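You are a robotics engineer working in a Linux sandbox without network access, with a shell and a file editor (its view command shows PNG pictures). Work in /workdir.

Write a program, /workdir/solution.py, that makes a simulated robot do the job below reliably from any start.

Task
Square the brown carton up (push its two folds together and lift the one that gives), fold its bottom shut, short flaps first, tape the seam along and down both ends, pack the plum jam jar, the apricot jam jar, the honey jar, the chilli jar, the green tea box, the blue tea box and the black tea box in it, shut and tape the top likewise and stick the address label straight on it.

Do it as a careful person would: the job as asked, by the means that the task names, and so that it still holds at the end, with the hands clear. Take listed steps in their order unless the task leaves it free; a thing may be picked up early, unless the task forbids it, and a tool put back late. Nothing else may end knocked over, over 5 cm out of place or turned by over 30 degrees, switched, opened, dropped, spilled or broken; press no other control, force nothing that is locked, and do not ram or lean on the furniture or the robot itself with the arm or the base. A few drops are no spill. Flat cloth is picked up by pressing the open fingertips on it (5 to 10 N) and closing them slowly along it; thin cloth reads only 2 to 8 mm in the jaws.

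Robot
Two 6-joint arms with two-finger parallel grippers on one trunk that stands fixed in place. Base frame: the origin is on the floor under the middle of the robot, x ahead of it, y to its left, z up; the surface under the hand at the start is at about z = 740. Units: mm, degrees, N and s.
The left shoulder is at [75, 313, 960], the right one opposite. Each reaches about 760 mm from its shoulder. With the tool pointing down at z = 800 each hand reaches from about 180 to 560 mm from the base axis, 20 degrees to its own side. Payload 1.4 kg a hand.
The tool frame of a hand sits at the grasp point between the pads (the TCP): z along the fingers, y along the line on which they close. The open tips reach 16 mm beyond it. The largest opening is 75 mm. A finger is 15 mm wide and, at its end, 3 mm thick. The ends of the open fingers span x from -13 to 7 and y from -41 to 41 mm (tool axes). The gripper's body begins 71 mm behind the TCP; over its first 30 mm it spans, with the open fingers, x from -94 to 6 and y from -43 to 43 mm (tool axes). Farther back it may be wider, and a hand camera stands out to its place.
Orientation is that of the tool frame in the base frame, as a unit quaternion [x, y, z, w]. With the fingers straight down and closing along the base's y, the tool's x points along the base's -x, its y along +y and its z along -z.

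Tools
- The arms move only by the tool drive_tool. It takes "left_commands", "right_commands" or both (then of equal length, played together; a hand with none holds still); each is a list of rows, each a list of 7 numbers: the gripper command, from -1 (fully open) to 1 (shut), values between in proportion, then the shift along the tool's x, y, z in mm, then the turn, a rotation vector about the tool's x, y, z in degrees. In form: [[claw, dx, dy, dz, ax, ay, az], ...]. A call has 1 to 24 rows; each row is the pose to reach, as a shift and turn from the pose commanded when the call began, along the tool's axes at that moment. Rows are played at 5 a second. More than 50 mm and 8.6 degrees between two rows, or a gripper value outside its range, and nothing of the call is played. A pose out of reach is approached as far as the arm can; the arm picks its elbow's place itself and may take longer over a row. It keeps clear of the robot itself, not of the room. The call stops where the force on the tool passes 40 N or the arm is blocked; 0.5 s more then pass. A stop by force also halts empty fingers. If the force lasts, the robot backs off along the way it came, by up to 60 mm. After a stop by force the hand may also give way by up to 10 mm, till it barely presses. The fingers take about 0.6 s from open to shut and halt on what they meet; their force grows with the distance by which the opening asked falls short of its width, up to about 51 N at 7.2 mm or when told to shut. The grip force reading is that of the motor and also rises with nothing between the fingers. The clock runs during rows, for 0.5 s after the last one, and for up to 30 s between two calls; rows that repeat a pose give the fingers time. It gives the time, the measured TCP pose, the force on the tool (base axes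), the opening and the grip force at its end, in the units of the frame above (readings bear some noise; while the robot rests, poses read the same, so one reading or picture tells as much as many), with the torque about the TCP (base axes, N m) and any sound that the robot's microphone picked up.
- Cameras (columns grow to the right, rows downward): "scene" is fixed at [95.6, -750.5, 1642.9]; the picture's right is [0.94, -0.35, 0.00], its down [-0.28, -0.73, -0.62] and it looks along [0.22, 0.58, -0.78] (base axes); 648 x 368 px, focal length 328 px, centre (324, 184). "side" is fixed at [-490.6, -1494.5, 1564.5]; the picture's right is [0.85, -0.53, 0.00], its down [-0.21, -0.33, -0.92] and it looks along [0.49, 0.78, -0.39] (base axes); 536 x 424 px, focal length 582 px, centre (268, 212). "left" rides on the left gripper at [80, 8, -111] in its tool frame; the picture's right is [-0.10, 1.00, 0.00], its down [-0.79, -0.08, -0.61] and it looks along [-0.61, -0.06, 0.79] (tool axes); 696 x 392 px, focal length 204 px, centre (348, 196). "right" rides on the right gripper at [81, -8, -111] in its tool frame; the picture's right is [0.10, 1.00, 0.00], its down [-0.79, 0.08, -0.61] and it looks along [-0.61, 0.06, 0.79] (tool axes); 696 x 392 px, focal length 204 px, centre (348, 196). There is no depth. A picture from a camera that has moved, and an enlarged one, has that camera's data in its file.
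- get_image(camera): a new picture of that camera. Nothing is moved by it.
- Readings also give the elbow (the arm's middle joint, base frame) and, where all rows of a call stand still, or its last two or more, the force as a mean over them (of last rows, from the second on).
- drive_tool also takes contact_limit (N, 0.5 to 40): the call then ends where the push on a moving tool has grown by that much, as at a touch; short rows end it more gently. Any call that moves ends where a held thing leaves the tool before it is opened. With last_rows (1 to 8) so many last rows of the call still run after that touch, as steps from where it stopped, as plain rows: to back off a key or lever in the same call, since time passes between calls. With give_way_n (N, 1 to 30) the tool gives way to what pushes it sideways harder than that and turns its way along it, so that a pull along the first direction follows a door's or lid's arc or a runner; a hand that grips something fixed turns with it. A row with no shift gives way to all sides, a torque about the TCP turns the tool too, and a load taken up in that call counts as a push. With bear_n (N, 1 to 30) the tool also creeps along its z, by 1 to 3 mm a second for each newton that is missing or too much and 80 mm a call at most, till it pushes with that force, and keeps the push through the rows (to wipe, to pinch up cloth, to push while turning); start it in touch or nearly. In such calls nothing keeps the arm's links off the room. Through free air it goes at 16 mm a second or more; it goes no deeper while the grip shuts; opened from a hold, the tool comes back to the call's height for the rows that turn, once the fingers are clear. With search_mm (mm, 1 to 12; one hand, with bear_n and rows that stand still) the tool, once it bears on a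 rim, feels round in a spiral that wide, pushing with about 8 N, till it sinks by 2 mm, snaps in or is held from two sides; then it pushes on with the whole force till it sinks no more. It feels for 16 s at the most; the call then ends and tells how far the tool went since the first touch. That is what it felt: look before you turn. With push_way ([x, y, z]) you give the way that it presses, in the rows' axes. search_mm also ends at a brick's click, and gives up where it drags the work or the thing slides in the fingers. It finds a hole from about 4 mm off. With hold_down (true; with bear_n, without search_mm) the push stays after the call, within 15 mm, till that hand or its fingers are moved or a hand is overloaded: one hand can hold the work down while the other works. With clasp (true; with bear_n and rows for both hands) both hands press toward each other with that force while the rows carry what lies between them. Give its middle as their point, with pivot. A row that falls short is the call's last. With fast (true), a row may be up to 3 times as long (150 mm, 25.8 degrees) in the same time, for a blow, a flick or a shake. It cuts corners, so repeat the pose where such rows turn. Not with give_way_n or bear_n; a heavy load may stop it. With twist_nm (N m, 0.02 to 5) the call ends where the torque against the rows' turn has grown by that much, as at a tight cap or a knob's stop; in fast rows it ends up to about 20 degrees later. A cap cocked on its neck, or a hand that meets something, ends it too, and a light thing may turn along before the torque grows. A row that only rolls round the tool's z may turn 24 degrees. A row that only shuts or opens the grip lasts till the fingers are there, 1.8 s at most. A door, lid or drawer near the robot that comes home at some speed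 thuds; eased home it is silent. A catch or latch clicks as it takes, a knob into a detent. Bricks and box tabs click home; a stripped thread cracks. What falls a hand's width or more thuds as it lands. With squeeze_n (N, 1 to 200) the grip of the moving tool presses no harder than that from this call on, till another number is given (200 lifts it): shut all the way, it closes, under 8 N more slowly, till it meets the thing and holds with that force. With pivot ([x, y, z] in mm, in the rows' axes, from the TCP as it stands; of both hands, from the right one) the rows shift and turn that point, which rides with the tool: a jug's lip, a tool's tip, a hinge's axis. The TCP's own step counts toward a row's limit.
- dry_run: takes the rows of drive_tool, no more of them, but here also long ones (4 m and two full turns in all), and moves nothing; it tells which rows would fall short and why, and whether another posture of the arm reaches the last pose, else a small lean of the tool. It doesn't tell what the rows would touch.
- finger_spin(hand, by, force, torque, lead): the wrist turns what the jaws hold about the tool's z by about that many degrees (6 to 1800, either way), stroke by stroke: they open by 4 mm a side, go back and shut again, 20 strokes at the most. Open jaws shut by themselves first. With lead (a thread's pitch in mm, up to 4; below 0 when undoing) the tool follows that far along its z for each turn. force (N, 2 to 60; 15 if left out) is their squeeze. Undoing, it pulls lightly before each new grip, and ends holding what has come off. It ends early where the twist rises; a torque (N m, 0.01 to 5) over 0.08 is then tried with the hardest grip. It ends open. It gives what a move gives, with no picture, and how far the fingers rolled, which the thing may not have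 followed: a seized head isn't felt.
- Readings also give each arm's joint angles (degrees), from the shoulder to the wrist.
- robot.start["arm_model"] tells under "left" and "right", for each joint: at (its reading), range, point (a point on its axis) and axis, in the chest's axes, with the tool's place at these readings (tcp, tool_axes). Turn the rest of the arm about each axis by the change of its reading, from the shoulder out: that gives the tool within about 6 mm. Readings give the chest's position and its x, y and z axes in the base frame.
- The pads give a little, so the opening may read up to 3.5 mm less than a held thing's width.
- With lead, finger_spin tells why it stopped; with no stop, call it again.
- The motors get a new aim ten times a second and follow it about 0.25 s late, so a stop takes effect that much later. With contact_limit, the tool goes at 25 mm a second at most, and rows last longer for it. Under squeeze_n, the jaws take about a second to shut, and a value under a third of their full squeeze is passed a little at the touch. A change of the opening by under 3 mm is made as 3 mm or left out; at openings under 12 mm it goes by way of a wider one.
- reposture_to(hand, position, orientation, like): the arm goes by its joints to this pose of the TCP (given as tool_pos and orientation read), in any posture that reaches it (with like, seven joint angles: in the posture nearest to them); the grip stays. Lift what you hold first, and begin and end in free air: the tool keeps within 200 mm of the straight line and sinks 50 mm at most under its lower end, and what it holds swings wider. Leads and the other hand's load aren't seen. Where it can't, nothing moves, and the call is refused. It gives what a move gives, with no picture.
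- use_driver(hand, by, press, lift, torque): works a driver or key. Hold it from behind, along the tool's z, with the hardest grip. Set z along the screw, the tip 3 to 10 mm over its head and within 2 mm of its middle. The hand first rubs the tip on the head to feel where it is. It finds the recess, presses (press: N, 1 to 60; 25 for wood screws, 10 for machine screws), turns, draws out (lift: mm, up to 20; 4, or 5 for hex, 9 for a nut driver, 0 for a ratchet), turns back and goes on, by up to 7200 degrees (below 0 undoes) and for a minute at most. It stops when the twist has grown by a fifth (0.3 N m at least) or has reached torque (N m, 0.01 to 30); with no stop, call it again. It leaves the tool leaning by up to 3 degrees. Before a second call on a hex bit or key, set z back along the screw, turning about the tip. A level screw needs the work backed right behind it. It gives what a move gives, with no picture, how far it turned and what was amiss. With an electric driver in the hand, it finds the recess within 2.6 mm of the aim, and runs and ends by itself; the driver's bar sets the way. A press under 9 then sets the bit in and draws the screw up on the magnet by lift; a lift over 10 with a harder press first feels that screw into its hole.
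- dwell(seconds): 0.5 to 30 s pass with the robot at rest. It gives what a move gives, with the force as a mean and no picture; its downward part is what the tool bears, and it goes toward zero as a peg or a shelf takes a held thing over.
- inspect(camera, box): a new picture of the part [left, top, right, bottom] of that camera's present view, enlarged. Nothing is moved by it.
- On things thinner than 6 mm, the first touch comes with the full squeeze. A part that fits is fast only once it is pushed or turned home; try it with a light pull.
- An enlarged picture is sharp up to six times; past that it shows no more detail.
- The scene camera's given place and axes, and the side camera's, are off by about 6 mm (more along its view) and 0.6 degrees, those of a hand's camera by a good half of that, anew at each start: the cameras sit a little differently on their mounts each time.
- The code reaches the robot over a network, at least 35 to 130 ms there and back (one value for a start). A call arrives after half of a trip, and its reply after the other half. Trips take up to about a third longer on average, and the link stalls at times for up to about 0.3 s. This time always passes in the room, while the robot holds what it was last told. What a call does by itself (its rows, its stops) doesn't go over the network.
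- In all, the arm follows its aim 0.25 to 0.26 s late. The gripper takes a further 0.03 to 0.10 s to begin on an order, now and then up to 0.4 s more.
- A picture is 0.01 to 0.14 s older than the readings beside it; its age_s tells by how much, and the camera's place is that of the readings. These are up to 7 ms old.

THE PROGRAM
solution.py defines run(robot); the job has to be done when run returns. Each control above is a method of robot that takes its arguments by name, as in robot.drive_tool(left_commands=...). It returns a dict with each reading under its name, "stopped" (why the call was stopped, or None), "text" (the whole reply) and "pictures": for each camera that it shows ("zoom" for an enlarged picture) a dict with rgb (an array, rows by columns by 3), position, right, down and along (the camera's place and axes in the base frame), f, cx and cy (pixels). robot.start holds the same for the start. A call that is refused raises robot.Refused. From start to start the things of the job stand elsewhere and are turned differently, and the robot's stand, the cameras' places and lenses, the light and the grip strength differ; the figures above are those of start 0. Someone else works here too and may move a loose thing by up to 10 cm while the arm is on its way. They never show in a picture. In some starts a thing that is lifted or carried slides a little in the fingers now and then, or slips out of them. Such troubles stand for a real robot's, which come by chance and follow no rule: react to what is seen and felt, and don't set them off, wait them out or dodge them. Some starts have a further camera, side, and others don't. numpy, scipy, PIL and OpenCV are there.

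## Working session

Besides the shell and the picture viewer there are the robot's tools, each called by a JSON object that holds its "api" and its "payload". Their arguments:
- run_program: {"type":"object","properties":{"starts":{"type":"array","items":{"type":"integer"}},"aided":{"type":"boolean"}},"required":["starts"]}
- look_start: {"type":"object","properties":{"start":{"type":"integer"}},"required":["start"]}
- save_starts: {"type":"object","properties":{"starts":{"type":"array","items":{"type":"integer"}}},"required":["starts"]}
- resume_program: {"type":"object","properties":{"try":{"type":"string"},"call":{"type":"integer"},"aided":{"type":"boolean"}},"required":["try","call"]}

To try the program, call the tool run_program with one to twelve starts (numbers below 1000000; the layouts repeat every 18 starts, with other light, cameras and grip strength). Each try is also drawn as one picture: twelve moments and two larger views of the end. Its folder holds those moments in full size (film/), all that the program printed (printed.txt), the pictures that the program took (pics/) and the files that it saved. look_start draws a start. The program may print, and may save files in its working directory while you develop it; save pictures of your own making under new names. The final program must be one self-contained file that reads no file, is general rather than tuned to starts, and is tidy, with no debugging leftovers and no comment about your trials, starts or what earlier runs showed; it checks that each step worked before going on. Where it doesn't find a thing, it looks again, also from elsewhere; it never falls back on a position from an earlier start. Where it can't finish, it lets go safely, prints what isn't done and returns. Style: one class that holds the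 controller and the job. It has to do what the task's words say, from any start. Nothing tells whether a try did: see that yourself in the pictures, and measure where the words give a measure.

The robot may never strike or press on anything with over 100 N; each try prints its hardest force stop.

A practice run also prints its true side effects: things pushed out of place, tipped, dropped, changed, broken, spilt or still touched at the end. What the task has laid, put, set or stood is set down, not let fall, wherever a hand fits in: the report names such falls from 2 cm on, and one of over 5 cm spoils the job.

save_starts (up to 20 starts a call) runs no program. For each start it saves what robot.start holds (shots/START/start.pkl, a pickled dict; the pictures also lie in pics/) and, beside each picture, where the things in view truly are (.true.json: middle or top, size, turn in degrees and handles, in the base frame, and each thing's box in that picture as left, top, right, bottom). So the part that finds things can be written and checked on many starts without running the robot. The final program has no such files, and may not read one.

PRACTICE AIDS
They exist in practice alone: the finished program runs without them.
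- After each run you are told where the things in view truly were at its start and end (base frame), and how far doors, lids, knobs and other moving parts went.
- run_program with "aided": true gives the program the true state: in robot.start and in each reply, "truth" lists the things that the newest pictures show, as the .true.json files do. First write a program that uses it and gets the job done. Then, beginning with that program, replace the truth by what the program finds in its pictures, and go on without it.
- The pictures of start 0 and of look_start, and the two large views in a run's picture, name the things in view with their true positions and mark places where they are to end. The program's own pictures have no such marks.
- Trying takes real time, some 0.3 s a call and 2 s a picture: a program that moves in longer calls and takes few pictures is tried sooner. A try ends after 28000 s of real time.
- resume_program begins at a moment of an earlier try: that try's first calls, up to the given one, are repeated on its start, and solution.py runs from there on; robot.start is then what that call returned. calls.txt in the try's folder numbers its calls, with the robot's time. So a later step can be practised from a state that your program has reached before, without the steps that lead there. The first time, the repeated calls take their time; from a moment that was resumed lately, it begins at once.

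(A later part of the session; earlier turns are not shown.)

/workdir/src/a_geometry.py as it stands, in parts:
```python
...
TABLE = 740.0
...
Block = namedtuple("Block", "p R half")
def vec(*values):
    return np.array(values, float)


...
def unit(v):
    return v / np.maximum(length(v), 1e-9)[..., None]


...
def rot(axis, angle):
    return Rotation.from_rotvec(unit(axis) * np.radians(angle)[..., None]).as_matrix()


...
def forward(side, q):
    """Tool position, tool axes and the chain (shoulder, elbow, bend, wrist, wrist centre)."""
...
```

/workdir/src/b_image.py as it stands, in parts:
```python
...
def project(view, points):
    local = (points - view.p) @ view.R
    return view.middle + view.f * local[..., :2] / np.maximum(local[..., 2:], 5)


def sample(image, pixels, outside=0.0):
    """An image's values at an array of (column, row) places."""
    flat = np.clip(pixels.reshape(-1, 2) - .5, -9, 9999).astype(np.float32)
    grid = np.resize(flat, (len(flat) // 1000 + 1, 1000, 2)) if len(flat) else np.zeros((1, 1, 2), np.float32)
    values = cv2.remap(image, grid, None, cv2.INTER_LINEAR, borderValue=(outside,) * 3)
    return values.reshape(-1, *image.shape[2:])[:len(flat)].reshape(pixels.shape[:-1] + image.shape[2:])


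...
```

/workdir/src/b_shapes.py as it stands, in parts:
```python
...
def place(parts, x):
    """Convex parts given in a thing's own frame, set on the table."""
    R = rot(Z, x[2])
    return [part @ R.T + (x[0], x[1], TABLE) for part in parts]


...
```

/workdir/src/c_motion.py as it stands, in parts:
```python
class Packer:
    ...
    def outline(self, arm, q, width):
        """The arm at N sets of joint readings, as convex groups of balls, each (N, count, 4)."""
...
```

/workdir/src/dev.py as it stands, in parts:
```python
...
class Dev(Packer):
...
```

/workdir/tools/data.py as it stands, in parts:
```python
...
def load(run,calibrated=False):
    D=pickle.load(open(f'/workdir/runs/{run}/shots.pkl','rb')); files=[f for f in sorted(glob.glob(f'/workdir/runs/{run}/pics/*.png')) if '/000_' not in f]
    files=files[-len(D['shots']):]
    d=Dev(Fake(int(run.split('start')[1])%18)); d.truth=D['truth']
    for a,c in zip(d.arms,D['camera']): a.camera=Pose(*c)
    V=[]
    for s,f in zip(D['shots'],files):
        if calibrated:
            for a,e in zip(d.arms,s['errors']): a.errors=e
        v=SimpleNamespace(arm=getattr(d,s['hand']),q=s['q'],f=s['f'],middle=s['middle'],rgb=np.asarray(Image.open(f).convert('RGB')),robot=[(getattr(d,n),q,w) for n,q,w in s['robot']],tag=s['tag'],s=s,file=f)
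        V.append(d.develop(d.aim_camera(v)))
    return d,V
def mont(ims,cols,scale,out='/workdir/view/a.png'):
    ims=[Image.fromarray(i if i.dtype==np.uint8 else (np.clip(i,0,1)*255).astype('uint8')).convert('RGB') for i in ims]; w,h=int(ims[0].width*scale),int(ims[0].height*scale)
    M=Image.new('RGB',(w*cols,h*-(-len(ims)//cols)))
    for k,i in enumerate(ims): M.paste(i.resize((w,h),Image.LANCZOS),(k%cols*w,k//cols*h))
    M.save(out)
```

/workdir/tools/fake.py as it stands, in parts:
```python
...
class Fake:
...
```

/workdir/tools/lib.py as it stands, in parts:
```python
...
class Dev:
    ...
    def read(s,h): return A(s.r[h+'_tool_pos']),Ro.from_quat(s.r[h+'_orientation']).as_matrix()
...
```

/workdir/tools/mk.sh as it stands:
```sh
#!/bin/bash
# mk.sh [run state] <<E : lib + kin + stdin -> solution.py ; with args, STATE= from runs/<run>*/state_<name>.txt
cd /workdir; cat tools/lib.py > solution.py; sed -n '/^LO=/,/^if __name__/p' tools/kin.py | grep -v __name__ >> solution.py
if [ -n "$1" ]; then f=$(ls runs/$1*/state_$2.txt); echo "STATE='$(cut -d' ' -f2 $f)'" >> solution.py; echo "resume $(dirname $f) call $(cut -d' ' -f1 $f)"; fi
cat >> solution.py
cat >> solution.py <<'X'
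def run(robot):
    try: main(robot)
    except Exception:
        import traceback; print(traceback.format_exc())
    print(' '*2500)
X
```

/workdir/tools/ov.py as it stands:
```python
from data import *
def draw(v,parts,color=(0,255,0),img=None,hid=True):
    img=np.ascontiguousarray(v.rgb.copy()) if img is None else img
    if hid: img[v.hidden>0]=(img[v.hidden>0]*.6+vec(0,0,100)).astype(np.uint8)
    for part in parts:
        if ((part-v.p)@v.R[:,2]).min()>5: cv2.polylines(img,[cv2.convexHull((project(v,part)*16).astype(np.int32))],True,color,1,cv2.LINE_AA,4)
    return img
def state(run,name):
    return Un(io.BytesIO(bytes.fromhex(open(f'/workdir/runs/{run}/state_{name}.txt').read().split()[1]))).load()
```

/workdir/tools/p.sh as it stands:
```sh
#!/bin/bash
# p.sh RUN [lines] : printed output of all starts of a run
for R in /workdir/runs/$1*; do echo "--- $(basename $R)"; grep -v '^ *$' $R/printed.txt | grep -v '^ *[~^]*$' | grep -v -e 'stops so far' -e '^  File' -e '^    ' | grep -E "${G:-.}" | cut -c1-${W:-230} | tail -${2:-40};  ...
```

View /workdir/view/a.png

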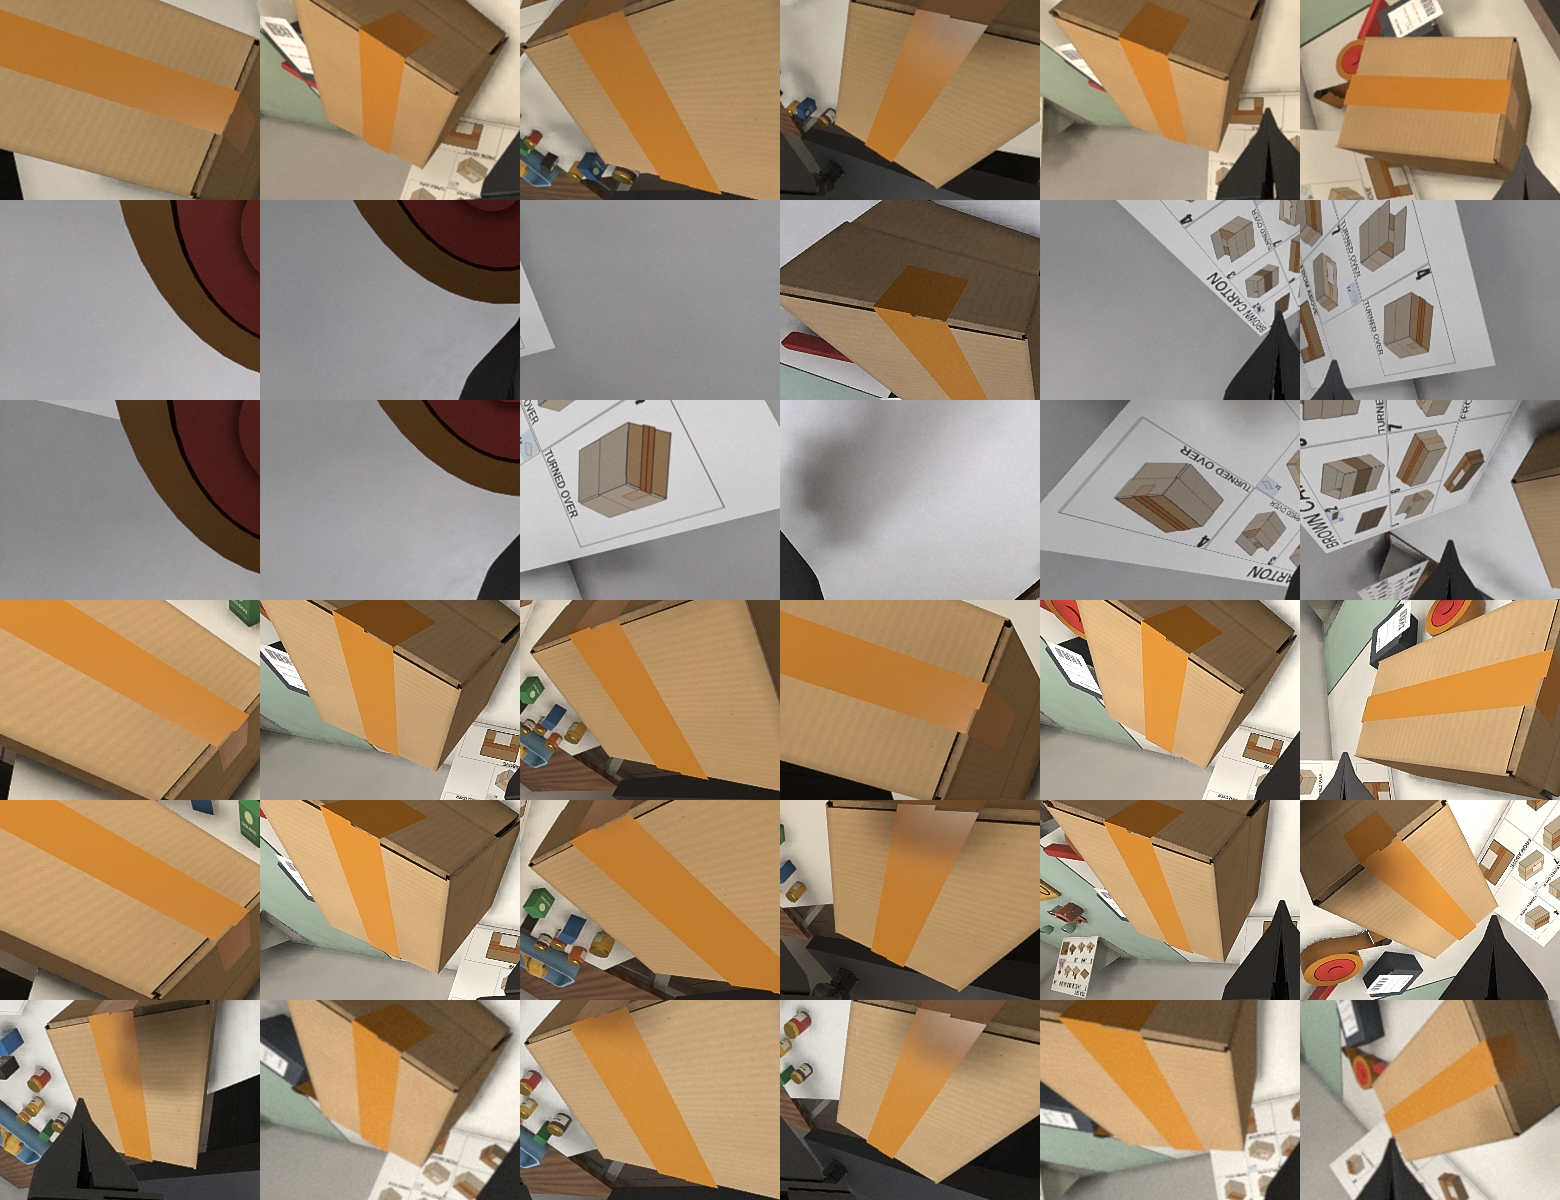

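```bash
cd /workdir; for r in 54 55 58 59 62 63; do echo $r $(ls runs/073_start$r/pics/*.png | wc -l) $(python -c "
import pickle; D=pickle.load(open('runs/073_start$r/shots.pkl','rb')); print(len(D['shots']), [s['n'] for s in D['shots'][:3]],[s['n'] for s in D['shots'][-3:]])") $(ls runs/073_start$r/pics/*.png | sed -n '5,8p;$p' | xargs -n1 basename); done; ls runs/073_start58/pics/*.png | xargs -n1 basename | tr '\n' ' ' | cut -c1-2500
```

```text
54 166 162 [3, 4, 6] [862, 881, 884] 004_left.png 005_right.png 007_right.png 010_right.png 950_right.png
55 124 120 [3, 4, 6] [767, 788, 791] 004_left.png 005_right.png 007_right.png 010_right.png 854_right.png
58 146 142 [3, 4, 6] [919, 941, 944] 004_left.png 005_right.png 007_right.png 010_right.png 983_left.png
59 137 133 [3, 4, 6] [845, 864, 867] 004_left.png 005_right.png 007_right.png 010_right.png 930_right.png
62 134 130 [3, 4, 6] [585, 587, 591] 004_left.png 005_right.png 007_right.png 010_right.png 648_right.png
63 144 140 [3, 4, 6] [906, 926, 929] 004_left.png 005_right.png 007_right.png 010_right.png 995_right.png
000_left.png 000_right.png 000_scene.png 000_side.png 004_left.png 005_right.png 007_right.png 010_right.png 012_right.png 015_right.png 017_right.png 020_right.png 022_right.png 026_right.png 029_right.png 031_right.png 034_right.png 036_right.png 042_left.png 045_left.png 047_left.png 051_left.png 054_left.png 056_left.png 059_left.png 065_left.png 067_left.png 070_left.png 072_left.png 075_left.png 079_right.png 082_right.png 088_right.png 093_left.png 097_left.png 1005_left.png 1008_right.png 102_left.png 104_left.png 110_right.png 126_right.png 130_left.png 132_left.png 135_left.png 140_left.png 147_left.png 150_left.png 155_left.png 161_left.png 162_right.png 180_left.png 183_right.png 195_left.png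 199_right.png 212_left.png 215_right.png 233_left.png 236_right.png 254_left.png 258_right.png 271_left.png 274_right.png 317_right.png 319_right.png 321_right.png 332_right.png 355_right.png 369_right.png 373_left.png 376_right.png 380_right.png 383_left.png 385_left.png 396_left.png 399_right.png 409_right.png 411_right.png 413_right.png 425_right.png 448_right.png 461_right.png 466_left.png 478_left.png 481_right.png 493_left.png 496_right.png 509_left.png 512_right.png 516_left.png 525_right.png 538_left.png 546_right.png 559_left.png 567_right.png 578_left.png 592_left.png 594_left.png 603_right.png 615_left.png 622_right.png 636_left.png 650_left.png 652_left.png 659_right.png 671_left.png 687_left.png 689_left.png 697_right.png 721_left.png 724_right.png 756_right.png 758_right.png 760_right.png 770_right.png 792_right.png 805_right.png 809_left.png 812_right.png 814_right.png 817_left.png 819_left.png 831_left.png 834_right.png 848_right.png 850_right.png 852_right.png 862_right.png 884_right.png 897_right.png 901_left.png 905_right.png 907_right.png 910_left.png 912_left.png 923_left.png 926_right.png 929_right.png 944_right.png 946_right.png 961_right.png 963_right.png 967_right.png 969_right.png 976_right.png 980_left.png 983_left.png 
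```

```bash
cd /workdir/tools; sed -i "s#sorted(glob.glob(f'/workdir/runs/{run}/pics/\*.png'))#sorted(glob.glob(f'/workdir/runs/{run}/pics/*.png'),key=lambda f:int(f.split('/')[-1].split('_')[0]))#" data.py; cat fake.py | head -60; cat ../src/mk.sh
cat > /tmp/ct2.py <<'E'
import sys; sys.path.insert(0,'/workdir/tools')
from ov import *
import re
out=[]
for run in range(54,66):
    d,V=load(f'073_start{run}',True); txt=open(f'/workdir/runs/073_start{run}/printed.txt').read()
    tr=pickle.load(open(f'/workdir/runs/073_start{run}/shots.pkl','rb'))['trace']
    W={t['n']:t['where'] for t in tr}
    groups=[];last=None
    for k,v in enumerate(V):
        n=v.s['n']; w=W.get(n-1,'')
        if v.tag.startswith('shutting') and 'photos' in w:
            prev=[W[m] for m in range(n-40,n) if m in W]
            groups.append((k,n))
    fits=re.findall(r'\[(\d+)\|(\d+)\] carton \[([^\]]*)\]',txt)
    for n,k,x in fits:
        k=int(k); x=vec(*map(float,x.split()))
        if len(x)==8 and x[6:].min()>75 and V[k-1].tag.startswith('shutting') and 'check_tape' in ' '.join(W.get(m,'') for m in range(int(n)-14,int(n)+1))+'check_tape'*0 or (len(x)==8 and x[6:].min()>75 and V[k-1].tag.startswith('shutting') and V[k-1].arm.name=='left' and V[k-2].arm.name in('right','left') and 'stay' in W.get(int(n),'')):
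            m=6 if V[k-2].arm.name=='left' else 2
            views=V[k-m:k]
            for v in views: del v.arm
            out.append((run,k,x,187 if 'bottom' in V[k-1].tag else 102.5,[dict(rgb=v.rgb,p=v.p,R=v.R,f=v.f,middle=v.middle,hidden=v.hidden.astype(np.uint8),colour=v.colour.astype(np.float16)) for v in views]))
            for v in views: v.arm=getattr(d,v.s['hand'])
    print(run,[(o[1],len(o[4])) for o in out if o[0]==run],flush=True)
pickle.dump(out,open('/tmp/ct.pkl','wb'))
E
python /tmp/ct2.py
```

```text
"""offline stand-in robot: perfect tracking, blank pictures"""
import sys,pickle,numpy as np; sys.path.insert(0,'/workdir'); sys.path.insert(0,'/workdir/tools')
from solution import *
from lay import layout
class Fake:
    class Refused(Exception): pass
    def __init__(s,i):
        s.start=dict(pickle.load(open(f'/workdir/shots/{i}/start.pkl','rb'))); s.start['truth']=list(layout(i).values()); s.r=dict(s.start); s.r['truth']=[]; s.t=0
        s.mount={}
        for h in('left','right'):
            R=Rotation.from_quat(s.r[h+'_orientation']).as_matrix(); c=s.start['pictures'][h]; s.mount[h]=(R.T@(c['position']-s.r[h+'_tool_pos']),R.T@camera_axes(c))
    def drive_tool(s,**kw):
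        s.r=dict(s.r); s.r['text']=''
        for h in('left','right'):
            if h+'_commands' in kw:
                rows=kw[h+'_commands']; assert len(rows)<=24; row=rows[-1]; R=Rotation.from_quat(s.r[h+'_orientation'])
                s.r[h+'_tool_pos']=s.r[h+'_tool_pos']+R.apply(row[1:4]); s.r[h+'_orientation']=(R*Rotation.from_rotvec(row[4:],degrees=True)).as_quat(); s.r[h+'_gripper_width']=(1-row[0])*37.5
        s.t+=len(rows)*.2+.6; s.r['time']=s.t; return s.r
    def dwell(s,seconds): s.t+=seconds; s.r['text']=''; return s.r
    def pic(s,h):
        R=Rotation.from_quat(s.r[h+'_orientation']).as_matrix(); c=dict(s.start['pictures'][h]); A=R@s.mount[h][1]
        c.update(position=s.r[h+'_tool_pos']+R@s.mount[h][0],right=A[:,0],down=A[:,1],along=A[:,2]); return c
    def get_image(s,camera): return dict(s.r,pictures={camera:s.pic(camera)})
    def inspect(s,camera,box): return dict(s.r,pictures={'zoom':s.pic(camera)})
#!/bin/bash
# mk.sh final | mk.sh MAINFILE [run state]
cd /workdir; cat src/[a-k]_*.py > solution.py
if [ "$1" = final ]; then cat src/z_run.py >> solution.py; exit; fi
cat src/dev.py >> solution.py
if [ -n "$2" ]; then f=$(ls runs/$2*/state_$3.txt); echo "STATE='$(cut -d' ' -f2 $f)'" >> solution.py; echo "resume $(dirname $f) call $(cut -d' ' -f1 $f)"; fi
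cat $1 >> solution.py
54 [(96, 2), (100, 6), (142, 2)]
55 [(58, 2), (62, 6), (71, 2), (75, 6), (104, 2), (108, 6)]
56 [(54, 2), (58, 6), (91, 2), (95, 6)]
57 [(60, 2), (64, 6), (97, 2), (101, 6)]
58 [(63, 2), (67, 6), (76, 2), (111, 2), (115, 6), (124, 2), (128, 6)]
59 [(54, 2), (58, 6), (69, 2), (73, 6), (82, 2), (86, 6), (117, 2), (121, 6)]
60 [(65, 2), (69, 6), (103, 2)]
61 [(58, 2), (62, 6), (71, 2), (75, 6)]
62 [(65, 2), (69, 6)]
63 [(71, 2), (107, 2), (111, 6), (122, 2), (126, 6)]
64 [(58, 2), (62, 6), (95, 2), (99, 6), (110, 2), (114, 6)]
65 [(58, 2), (62, 6), (93, 2), (97, 6)]
```

```bash
cd /workdir/tools; cat > /tmp/ct3.py <<'E'
import sys; sys.path.insert(0,'/workdir/tools')
from ov import *
out=pickle.load(open('/tmp/ct.pkl','rb'))
ims=[]
for run,k,x,height,views in out:
    if len(views)<6: continue
    views=[SimpleNamespace(**v) for v in views]
    row=[]
    for v in views:
        v.colour=v.colour.astype(np.float32); v.hidden=v.hidden.astype(np.float32)
    # rectified: unfolded strip, best views
    s=np.arange(-190,190,2.); t=np.arange(-70,70,2.)
    def pts(s,t):
        S,T=np.meshgrid(s,t); 
        y=np.clip(S,-123.5,123.5); z=height+2-np.maximum(abs(S)-123.5,0)
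        N=np.where((abs(S)>123.5)[...,None],np.sign(S)[...,None]*Y,Z)
        return np.stack([T,y,z],-1),N
    P,N=pts(s,t); Wp=place([P],x)[0]
    for v in views:
        px=project(v,Wp); c=(unit(v.p-Wp)@rot(Z,x[2])*N).sum(-1)
        im=sample(v.rgb,px).astype(np.uint8); im[(c<.05)|(sample(v.hidden,px,1.)>0)]=0
        cv2.putText(im,f'{run}|{k} {v is views[0] and "" or ""}{c[35,10]:.2f} {c[35,-10]:.2f}',(2,10),0,.35,(0,255,0)); ims.append(im)
mont(ims[:6*20],6,1.2)
E
python /tmp/ct3.py && echo ok
```

```text
ok
```

View /workdir/view/a.png

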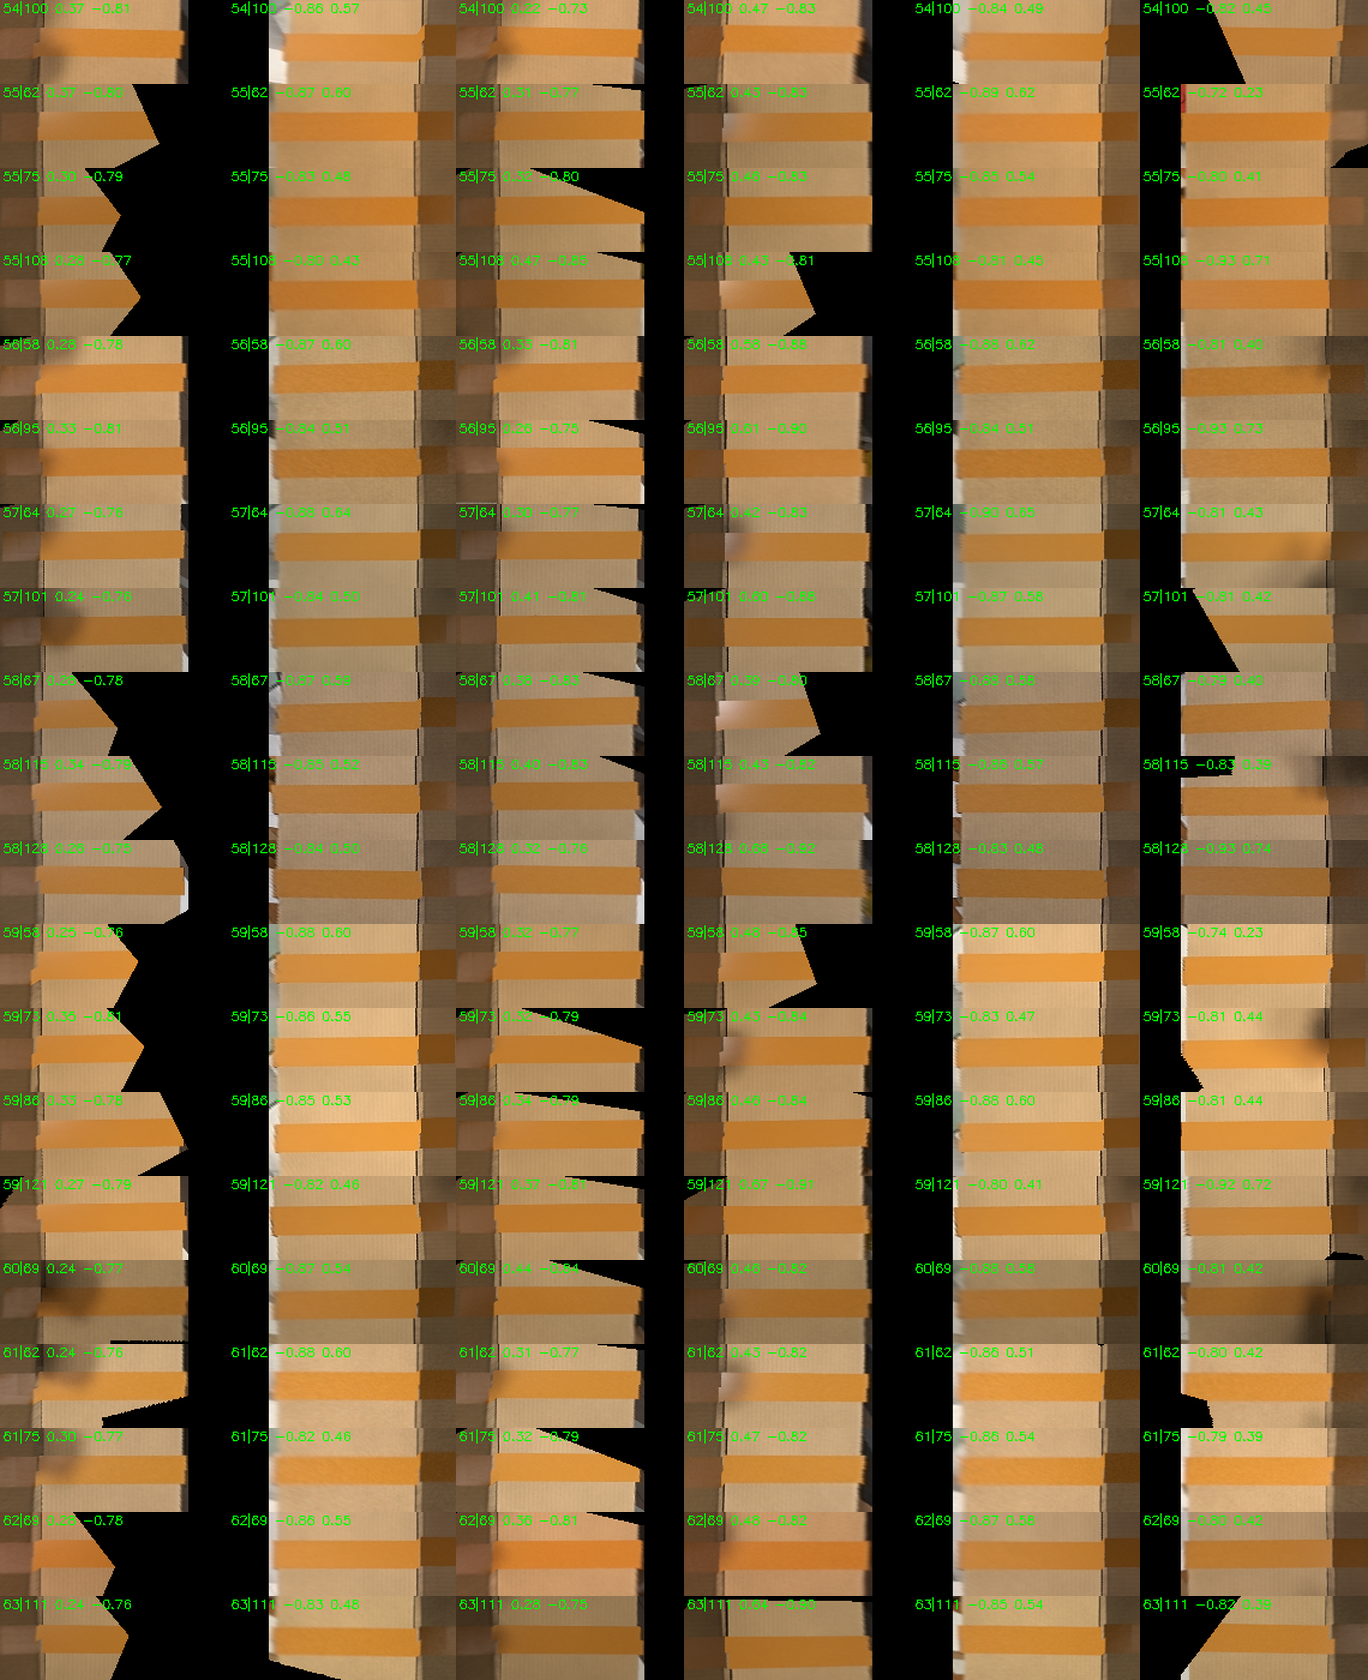

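```bash
cd /workdir/tools; cat > /tmp/ct4.py <<'E'
import sys; sys.path.insert(0,'/workdir/tools')
from ov import *
out=pickle.load(open('/tmp/ct.pkl','rb'))
np.set_printoptions(precision=2)
def feat(view,x,point,normal,offs=(-45,-9,9,45)):
    points=place([point+np.outer(offs,X)],x)[0]; px=project(view,points)
    c=unit(view.p-points[1])@rot(Z,x[2])@normal
    if c<.15 or sample(view.hidden,px,1.).any(): return None
    r,g,b=sample(view.colour,px).T+.01
    return c,(b/r)[1:3].sum()/(b/r)[::3].sum(),r[1:3].min()/r[::3].max(),r[1:3].sum()/r[::3].sum()
P=[];N=[]
for run,k,x,height,views in out:
    views=[SimpleNamespace(**v) for v in views][:2]
    for v in views: v.colour=v.colour.astype(np.float32); v.hidden=v.hidden.astype(np.float32)
    line=f'{run}|{k} '
    for end in(-1,1):
        for down in(12,28):
            f=feat(views[end>0],x,vec(0,end*123.5,height-down),end*Y); line+=' '+(str(vec(*f[:3])) if f else 'None')
            if f: P.append(f)
            for o in (-55,55):
                f=feat(views[end>0],x,vec(o,end*123.5,height-down),end*Y,(-20,-5,5,20))
                if f: N.append(f)
            f=feat(views[end>0],x,vec(0,end*123.5,height-down-70),end*Y) if height>150 else None
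            if f: N.append(f)
    if len(out[0][4])==2 and len([o for o in out if o[0]==run and o[1]==k][0][4])==2: print(line)
N=np.array(N); print(np.percentile(N,[0,1,5,50,95,99,100],axis=0))
E
python /tmp/ct4.py
```

```text
54|96  [0.43 0.88 1.27] [0.41 0.94 1.2 ] [0.62 0.4  0.82] [0.6  0.4  1.02]
54|142  [0.34 0.89 1.04] [0.32 0.98 1.19] [0.54 0.41 0.86] [0.52 0.48 1.  ]
55|58  [0.41 0.83 1.13] [0.39 0.87 1.11] [0.64 0.43 0.96] [0.62 0.48 1.06]
55|71  [0.34 0.85 1.13] [0.32 0.9  1.13] [0.5  0.42 0.97] [0.49 0.49 1.03]
55|104  [0.32 1.   1.21] [0.3  1.05 1.24] [0.45 0.7  1.08] [0.43 0.73 1.1 ]
56|54  [0.32 1.   1.26] [0.3  1.   1.23] [0.63 0.34 1.  ] [0.61 0.33 0.99]
56|91  [0.37 0.91 1.07] [0.35 0.93 1.1 ] [0.53 0.46 0.99] [0.51 0.51 0.95]
57|60  [0.31 0.98 1.21] [0.29 0.98 1.15] [0.67 0.36 1.  ] [0.65 0.38 1.  ]
57|97  [0.27 1.05 1.12] [0.25 1.08 1.15] [0.53 0.46 0.97] [0.52 0.52 0.94]
58|63  [0.34 0.79 0.89] [0.32 0.96 1.14] [0.64 0.36 0.99] [0.61 0.38 1.  ]
58|76  [0.53 0.68 1.12] [0.5  0.7  1.04] [0.65 0.39 0.98] [0.63 0.4  0.99]
58|111  [0.39 0.82 0.99] [0.37 0.94 1.12] [0.56 0.54 1.05] [0.54 0.59 0.99]
58|124  [0.31 0.96 1.18] [0.29 1.   1.17] [0.55 0.54 0.82] [0.53 0.62 1.01]
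59|54  [0.29 0.94 1.16] [0.27 1.07 1.22] [0.65 0.37 1.03] [0.63 0.37 1.04]
59|69  [0.4  0.79 0.9 ] [0.37 0.97 1.17] [0.58 0.37 1.02] [0.56 0.38 1.04]
59|82  [0.37 0.89 1.2 ] [0.35 0.99 1.18] [0.54 0.38 1.03] [0.52 0.38 1.05]
59|117  [0.31 1.01 1.21] [0.29 1.04 1.21] [0.47 0.5  0.97] [0.45 0.56 0.98]
60|65  [0.28 1.06 1.26] [0.26 1.07 1.23] [0.58 0.36 1.03] [0.56 0.39 1.05]
60|103  [0.44 0.81 1.1 ] [0.41 0.81 1.1 ] [0.47 0.74 1.06] [0.46 0.76 1.07]
61|58  [0.27 0.99 1.11] [0.26 1.12 1.24] [0.64 0.36 0.92] [0.62 0.37 0.97]
61|71  [0.34 0.92 1.05] [0.32 1.06 1.21] [0.48 0.34 0.94] [0.46 0.36 0.98]
62|65  [0.32 0.99 1.19] [0.3  1.1  1.23] [0.6  0.37 1.01] [0.58 0.38 1.02]
63|71  [0.58 0.76 1.07] [0.55 0.78 1.06] [0.49 0.32 0.95] [0.48 0.36 1.01]
63|107  [0.28 1.11 1.23] [0.26 1.12 1.27] [0.54 0.6  0.85] [0.52 0.7  1.06]
63|122  [0.35 0.98 1.25] [0.34 1.03 1.21] [0.48 0.72 1.  ] [0.46 0.8  1.  ]
64|58  [0.34 0.99 1.24] [0.32 1.02 1.18] [0.64 0.35 1.  ] [0.62 0.36 1.03]
64|95  [0.35 0.96 1.17] [0.34 0.99 1.19] [0.55 0.51 1.01] [0.52 0.54 0.96]
64|110  [0.32 1.02 1.2 ] [0.3  1.05 1.2 ] [0.61 0.44 0.97] [0.59 0.49 0.97]
65|58  [0.28 0.87 1.18] [0.27 0.93 1.14] [0.57 0.44 1.02] [0.54 0.48 1.04]
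65|93  [0.42 0.86 1.07] [0.39 0.89 1.08] [0.49 0.66 1.08] [0.47 0.7  1.11]
[[0.21 0.72 0.49 0.66]
 [0.21 0.78 0.69 0.82]
 [0.24 0.94 0.91 0.96]
 [0.43 1.   0.97 1.  ]
 [0.67 1.02 1.   1.04]
 [0.71 1.03 1.02 1.05]
 [0.72 1.16 1.03 1.06]]
```

```bash
cd /workdir/tools; cat >> /tmp/ct4.py <<'E'
P=np.array(P); print('pos',np.sort(P[:,3]-P[:,1])[:14]); print('neg',np.sort(N[:,3]-N[:,1])[-14:],len(N))
for run,k,x,height,views in out:
    views=[SimpleNamespace(**v) for v in views]
    for v in views: v.colour=v.colour.astype(np.float32); v.hidden=v.hidden.astype(np.float32)
    spots=[(vec(0,y,height+2),Z) for y in range(-100,101,25)]+[(vec(0,end*123.5,height-down),end*Y) for end in(-1,1) for down in(12,28)]
    sc=[max([f[3]-f[1] for f in [feat(v,x,*s) for v in views] if f] or [-1]) for s in spots]
    if min(sc)<.15: print(run,k,len(views),vec(*sc))
E
python /tmp/ct4.py | sed -n '/^pos/,$p'
```

```text
pos [0.17 0.17 0.17 0.17 0.17 0.19 0.19 0.19 0.2  0.2  0.2  0.21 0.21 0.21]
neg [0.08 0.09 0.09 0.09 0.1  0.1  0.1  0.1  0.1  0.11 0.11 0.11 0.11 0.11] 564
```

```bash
cd /workdir; cat tools/tr.py; tools/tr.py 073_start58 138 147; tools/tr.py 073_start57 165 172 q; G='.' W=200 tools/p.sh 073_start58 200 | sed -n 1,30p
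```

```text
"""tr.py RUN n0 n1 [thing words]"""
import sys,pickle,glob,numpy as np
from scipy.spatial.transform import Rotation
np.set_printoptions(precision=0,suppress=True,linewidth=200)
D=pickle.load(open(glob.glob(f'/workdir/runs/{sys.argv[1]}*/shots.pkl')[0],'rb')); I=lambda v:str(np.round(v).astype(int).tolist()).replace(' ','')
for e in D['trace']:
    if int(sys.argv[2])<=e['n']<=int(sys.argv[3]):
        o=f"{e['n']} {e['where'].split('/')[-1]}"
        for h in e['moved']:
            a=e['arms'][h]; o+=f" {h[0]}{I(a['p'])} e{I(a['p']-a['aim'][0])} r{np.linalg.norm(Rotation.from_matrix(a['R']@a['aim'][1].T).as_rotvec(degrees=True)):.0f} F{I(a['F'])} w{a['w']:.0f}"
        for w in sys.argv[4:]:
            if w=='q': o+=''.join(' q'+I(e['arms'][h]['q']) for h in e['moved'])
            for k,t in e['truth'].items():
                if w!='q' and (k.endswith(w) or k.startswith(w)) : o+=f" |{w[:9]} "+(f"{t['now']:.0f}" if 'flap' in k else I(t['centre'])+(f" {t['yaw']:.0f}/{t['tilt']}" if 'yaw' in t else f" {t['now']:.0f}"))
        print(o)
--- 073_start58
  [83|33] tape gun [ 333 -311    4] d=[-67 139   4] s=0.88 k=0/1 true [333.0, -311.0, 769.0] 4.0
  [83|33] label [ 572 -467  -19] d=[172 -17 -19] s=0.92 k=0/1 true [575.0, -469.0, 815.0] -19.0
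  table {'near': np.float64(220.0), 'middle': np.float64(-50.0)} carton [386.7 -21.6  22.8] | apricot e=[3. 2.] z=771; chilli e=[-1. -2.] z=771; plum e=[-0.  3.] z=771; honey e=[-1.  3.] z=771; green 
   [ -0.4  -0.5   0.2  -4.4   0.8  -0.1 -16.6  -2.9   3.2  -0.6  -1.4   9.4   0.1  -0.3   0.1]
   [-0.8 -1.3  1.4  1.9  0.5  0.2 14.7  5.3 -0.5  4.6  3.8  2.   0.1 -0.1 -0.2]
== survey: n=83 t=191 shots=33
  [85|34] tape gun [ 331 -310    4] d=[-2  1  0] s=0.86 k=0/1 true [333.0, -311.0, 769.0] 4.0
  [100|35] tape gun [ 404 -438   41] d=[4 2 1] s=0.93 k=0/1 true [402.0, -441.0, 769.0] 41.0
  !! [112|39] take_good:1298/check_good:1312/locate:2093/locate:1132
Trying again: a good is not to be seen.
[112] trouble t=249 l p=[215.3 269.4 987. ] e=[ 0.2 -1.7  2.4] r=[-1.  -0.5  0.1] F=[0.  0.9 2. ] w=0.0 q=[-15 -55 142  62  78  64]
[112] trouble t=249 r p=[ 294.  -321.8 1023.5] e=[-1.  -1.8  3.5] r=[-0.3 -0.8 -0.2] F=[-0.4 -0.1 -0.2] w=0.0 q=[ -6  -9 102  75  89  -6]
  [131|44] carton [383 -27  23] d=[-4 -5  0] s=0.79 k=0/1 true [385. -21. 747.] yaw 23 wall 2 bb0 fb0 lb0 rb0 bt0 ft0 lt0 rt0
  ## 142 the left forearm leant on something, up to 12 N
  ## 143 the left forearm leant on something, up to 11 N
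  ## 144 the left forearm leant on something, up to 11 N
  [151|46] carton [381 -68  24  -4  -3   0  -1   1] d=[-17  -7   2] s=0.97 k=0/2 true [376. -67. 828.] yaw 24 wall 86 bb0 fb1 lb0 rb0 bt-1 ft0 lt1 rt0
== squaring the carton up: n=151 t=363 shots=46
  [165|48] carton [456 -56   1  -6  -3  -1  -2   2] d=[ 1 -1  1] s=0.91 k=0/1 true [453. -54. 828.] yaw 0 wall 84 bb0 fb1 lb0 rb0 bt-1 ft0 lt1 rt0
  [180|50] carton [415 -54  13  -5   5   0  -1   2] d=[0 1 3] s=0.92 k=0/2 true [411. -56. 876.] yaw 13 wall 86 bb0 fb1 lb0 rb0 bt-1 ft0 lt1 rt0
== standing it bottom up: n=180 t=426 shots=50
  [200|52] carton [415 -53   9   5   1  -1   1   2] d=[ 0  2 -1] s=0.87 k=0/1 true [410. -54. 876.] yaw 9 wall 94 bb0 fb1 lb1 rb0 bt-1 ft0 lt1 rt0
  [220|54] carton [412 -53  11   2  -3   0   1   2] d=[-3  2  1] s=0.89 k=0/1 true [406. -54. 876.] yaw 11 wall 92 bb0 fb1 lb1 rb1 bt-1 ft0 lt1 rt0
  [235|56] carton [411 -55  11   0  72  69   1   1] d=[-1 -2  0] s=0.96 k=0/1 true [407. -55. 876.] yaw 10 wall 90 bb0 fb1 lb73 rb70 bt-1 ft0 lt1 rt0
  [276|58] carton [421 -64  53  -1  90  91  92  94] d=[-4  1 -1] s=0.94 k=0/1 true [416. -64. 876.] yaw 53 wall 89 bb90 fb90 lb90 rb90 bt-1 ft0 lt1 rt0
  [278|59] tape gun [ 405 -438   41] d=[1 0 0] s=0.77 k=0/1 true [402.0, -441.0, 769.0] 41.0
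  [288|60] grip roller [-2.5  1.5  2.7] support 0.94
  ## 306 heard: snap
  [310|61] grip roller [-2.1  0.9  2.9] support 0.93bash: tools/tr.py: Permission denied
bash: tools/tr.py: Permission denied
```

```bash
cd /workdir; python tools/tr.py 073_start58 136 149 q; python tools/tr.py 073_start57 166 172 q; python tools/tr.py 073_start54 158 166 q;  python tools/tr.py 073_start63 143 148 q
```

```text
136 push:1417 l[317,184,755] e[-4,3,6] r2 F[-10,17,11] w0 r[465,-208,778] e[-3,4,-4] r1 F[5,-11,-1] w0 q[3,30,137,3,60,31] q[12,32,113,8,83,-11]
137 push:1417 l[325,179,755] e[5,-2,6] r1 F[-7,12,7] w0 r[460,-196,842] e[-2,1,-2] r1 F[3,-8,3] w0 q[4,31,136,1,60,31] q[6,28,105,25,64,-9]
138 push:1417 l[325,179,755] e[4,-2,6] r1 F[-4,9,8] w0 r[448,-163,882] e[-3,8,3] r2 F[1,-3,0] w0 q[4,31,136,1,60,31] q[10,22,104,30,64,-4]
139 square_up:1451 l[325,179,755] e[5,-2,5] r1 F[-5,6,7] w0 r[394,-57,921] e[-11,4,-8] r3 F[1,-2,0] w0 q[4,31,136,1,60,31] q[29,16,103,33,72,13]
140 square_up:1452 l[328,187,778] e[-2,3,-1] r0 F[-1,1,-2] w0 q[3,26,134,10,60,29]
141 square_up:1454 l[338,73,756] e[-10,6,-13] r4 F[-1,1,0] w0 r[443,-186,917] e[3,-3,-1] r1 F[-2,-1,0] w0 q[16,45,140,-44,47,57] q[8,17,101,37,66,-7]
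142 square_up:1457 r[426,-85,869] e[39,-27,20] r10 F[1,-11,10] w0 q[27,17,115,12,82,13]
143 wait:848
144 square_up:1459 r[459,-229,907] e[-1,-1,-1] r1 F[-3,0,-1] w0 q[1,22,97,41,62,-14]
145 square_up:1460 l[326,108,990] e[8,-5,5] r4 F[0,0,0] w0 r[471,-260,957] e[-2,0,0] r1 F[-2,1,-1] w0 q[18,-1,112,48,64,44] q[-4,23,84,55,61,-19]
146 move:928 l[323,103,996] e[0,0,0] r0 F[2,-1,1] w0 q[12,-1,118,39,47,41]
148 move:928 l[296,322,1021] e[1,2,1] r0 F[0,0,-1] w0 q[-5,-3,98,79,89,-5]
149 move:928 r[368,-188,1002] e[-1,-1,-1] r1 F[2,-1,1] w0 q[4,13,90,71,53,-13]
166 square_up:1452 l[368,181,775] e[-1,1,-5] r1 F[-1,1,-4] w0 q[4,32,125,12,59,29]
167 square_up:1454 l[404,78,757] e[-8,5,-11] r3 F[1,2,0] w0 r[503,-182,920] e[3,-4,2] r1 F[-3,-2,0] w0 q[12,48,125,-31,43,53] q[7,31,83,44,68,-4]
168 square_up:1457 r[463,-79,871] e[13,-27,22] r4 F[-2,-10,16] w0 q[23,29,97,25,77,14]
169 wait:848
170 square_up:1459 r[520,-225,909] e[1,0,2] r0 F[-4,0,-1] w0 q[1,36,77,48,65,-10]
171 square_up:1460 l[391,114,990] e[8,-5,5] r3 F[1,0,-1] w0 r[530,-257,960] e[-2,-1,2] r1 F[-4,1,-1] w0 q[14,12,97,50,61,40] q[-3,39,60,64,63,-15]
172 move:928 l[406,114,1017] e[-1,0,0] r0 F[-2,-1,-1] w0 q[9,18,90,54,46,38]
158 push:1417 l[322,90,760] e[-1,6,11] r2 F[-5,16,16] w0 r[410,-326,760] e[-4,1,-1] r1 F[2,-6,1] w0 q[21,33,132,-1,63,43] q[-7,28,127,4,77,-22]
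159 push:1417 l[322,89,761] e[-1,5,11] r2 F[-7,23,16] w0 r[410,-323,780] e[-4,2,-2] r1 F[2,-12,-1] w0 q[21,33,132,-1,63,43] q[-7,25,126,9,77,-21]
160 push:1417 l[325,86,760] e[1,2,11] r1 F[-7,19,14] w0 r[406,-307,843] e[-3,3,0] r1 F[3,-8,2] w0 q[22,33,132,-2,63,43] q[-13,21,116,31,59,-21]
161 push:1417 l[325,86,760] e[1,2,11] r1 F[-6,17,14] w0 r[400,-278,881] e[-2,5,3] r1 F[1,-6,3] w0 q[22,33,132,-2,63,43] q[-8,14,115,36,59,-17]
162 square_up:1451 l[325,87,760] e[1,3,11] r1 F[-4,15,15] w0 r[363,-163,925] e[-9,4,-4] r3 F[2,-1,1] w0 q[22,33,131,-2,63,43] q[13,3,118,37,67,5]
163 square_up:1452 l[327,89,773] e[-6,3,-6] r1 F[0,0,-3] w0 q[21,31,129,5,63,41]
164 square_up:1454 l[332,-7,758] e[-8,24,-11] r10 F[0,-2,0] w0 r[399,-284,916] e[3,7,-2] r1 F[2,0,0] w0 q[31,44,130,-32,56,61] q[-8,10,112,43,61,-17]
165 jaws:842 l[335,-13,767] e[4,-6,10] r2 F[0,-1,2] w24 q[31,43,130,-32,55,61]
166 recover:1965 l[320,16,791] e[-7,5,-7] r3 F[0,0,-3] w25 q[28,33,134,-20,55,57]
143 square_up:1452 l[342,187,773] e[1,7,-6] r2 F[1,2,-4] w0 q[5,30,125,14,62,14]
144 square_up:1454 l[354,72,759] e[-5,6,-9] r3 F[0,1,0] w0 r[388,-202,918] e[0,-4,0] r1 F[-2,-1,0] w0 q[15,45,129,-29,40,40] q[7,4,118,27,70,5]
145 square_up:1457 r[376,-91,867] e[9,-27,18] r5 F[-5,-12,19] w0 q[30,12,122,12,87,26]
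146 wait:848
147 square_up:1459 r[394,-249,908] e[-2,-2,0] r0 F[-2,0,-1] w0 q[-2,7,117,30,66,-4]
148 square_up:1460 l[347,114,990] e[7,-4,5] r3 F[0,0,0] w0 r[400,-282,956] e[-1,-1,-1] r0 F[-2,1,-1] w0 q[16,8,101,52,61,27] q[-8,7,105,44,64,-10]
```

```bash
cd /workdir/tools; cat > /tmp/f.py <<'E'
import sys; sys.path.insert(0,'/workdir/tools')
from ov import *
for run in range(54,66):
    D=pickle.load(open(f'/workdir/runs/073_start{run}/shots.pkl','rb')); d=Dev(Fake(run%18)); d.left.errors=D['shots'][40]['errors'][0]
    txt=open(f'/workdir/runs/073_start{run}/printed.txt').read()
    for i,e in enumerate(D['trace']):
        if e['where'].endswith('square_up:1457'):
            a=e['arms']['left']; b=D['trace'][i-1]['arms']['left']; G=d.outline(d.left,a['q'][None],0); site=e['site'][0]
            loc=lambda p:(p-(*site[:2],TABLE))@rot(Z,site[2])
            tube=Block(vec(*site[:2],TABLE)+rot(Z,site[2])@vec(0,205-120+120,0),np.eye(3),vec(1,1,1))
            ch=forward(-1,a['q']+d.left.errors[:6])[2]
            print(run,'LEAN' if f"## {e['n']} the left" in txt else '    ',site,'tip',loc(a['p']),'moved',a['p']-b['p'],'F',vec(*a['F']),'low',vec(*[(g[0,:,2]-g[0,:,3]).min()-TABLE for g in G[2:]]).round(),'wrist',loc(ch[3]).round(),'bend',loc(ch[2]).round())
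E
python /tmp/f.py
```

```text
54      [ 412.  -149.8    8.9] tip [-12.8 237.1  15.4] moved [ 5.8  9.8 -3.3] F [ 3.6  4.9 -4.7] low [ 21.  49.  62.  94.  75. 132. 330. 190.] wrist [ -5. 396. 163.] bend [-21. 402. 367.]
55      [372.2 -33.5   1.2] tip [ -7.5 238.1  12. ] moved [  6.7  10.5 -10. ] F [ 2.4  9.6 -8.7] low [ 22.  50.  56.  63.  78. 146. 336. 185.] wrist [ 33. 378. 182.] bend [-25. 372. 378.]
56      [460.2 -85.    0.5] tip [-18.6 236.6  12.2] moved [-2.1  5.7 -7.6] F [ 3.5  7.3 -6.5] low [ 18.  46.  63.  67.  73. 141. 315. 184.] wrist [ 14. 385. 178.] bend [-84. 386. 358.]
57 LEAN [ 508.5 -126.3   21.9] tip [-12.1 234.4  14.9] moved [ 6.   9.  -2.6] F [ 1.5  5.3 -4.4] low [ 22.  49.  61. 101.  75. 124. 322. 186.] wrist [ -2. 399. 159.] bend [-21. 411. 363.]
58 LEAN [ 447.7 -130.7   22.9] tip [ -8.6 233.7  23. ] moved [11.   8.5  7.1] F [-0.3  2.9  0. ] low [ 27.  54.  66. 108.  80. 125. 323. 188.] wrist [  7. 404. 158.] bend [ 22. 393. 362.]
59      [ 443.4 -105.2    5.3] tip [-12.5 237.6  11.3] moved [  4.9  11.9 -10.1] F [ 2.1 10.2 -6.2] low [ 19.  47.  60.  82.  74. 139. 329. 181.] wrist [ -3. 382. 179.] bend [-62. 391. 375.]
60 LEAN [ 448.1 -250.4   15.5] tip [ -5.3 233.2  16.6] moved [10.6  6.7 -1.2] F [ 1.7  5.5 -2.8] low [ 23.  51.  63. 107.  77. 119. 316. 192.] wrist [  6. 413. 148.] bend [-14. 432. 351.]
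61      [ 425.1 -133.4    6.3] tip [-14.7 234.8  10.8] moved [ 3.6  9.2 -9.3] F [ 3.1  7.3 -7. ] low [ 19.  47.  60.  87.  74. 135. 330. 183.] wrist [ -4. 385. 173.] bend [-46. 396. 373.]
62      [ 484.6 -205.3   10.5] tip [-10.9 234.9  15.4] moved [ 5.1  7.2 -2.5] F [ 1.6  4.4 -4.1] low [ 23.  50.  61. 100.  76. 127. 316. 177.] wrist [-16. 400. 171.] bend [-69. 430. 367.]
63 LEAN [ 407.3 -149.9    8.9] tip [-15.3 234.2  16.5] moved [ 2.5  7.1 -3. ] F [ 1.3  4.8 -4.7] low [ 21.  49.  63.  94.  75. 131. 330. 185.] wrist [ -9. 392. 167.] bend [-24. 398. 372.]
64      [437.  -72.8 -13.5] tip [-14.2 241.   14.6] moved [ -0.2   7.1 -10.5] F [ 3.4  7.1 -6.5] low [ 24.  51.  61.  49.  77. 142. 236. 181.] wrist [ 41. 391. 181.] bend [-118.  353.  305.]
65      [ 366.9 -132.3    0.7] tip [-15.1 234.9  10.7] moved [ 3.5  8.5 -8.5] F [ 3.   7.8 -6. ] low [ 20.  47.  58.  82.  74. 138. 334. 185.] wrist [  5. 377. 174.] bend [-31. 384. 376.]
```

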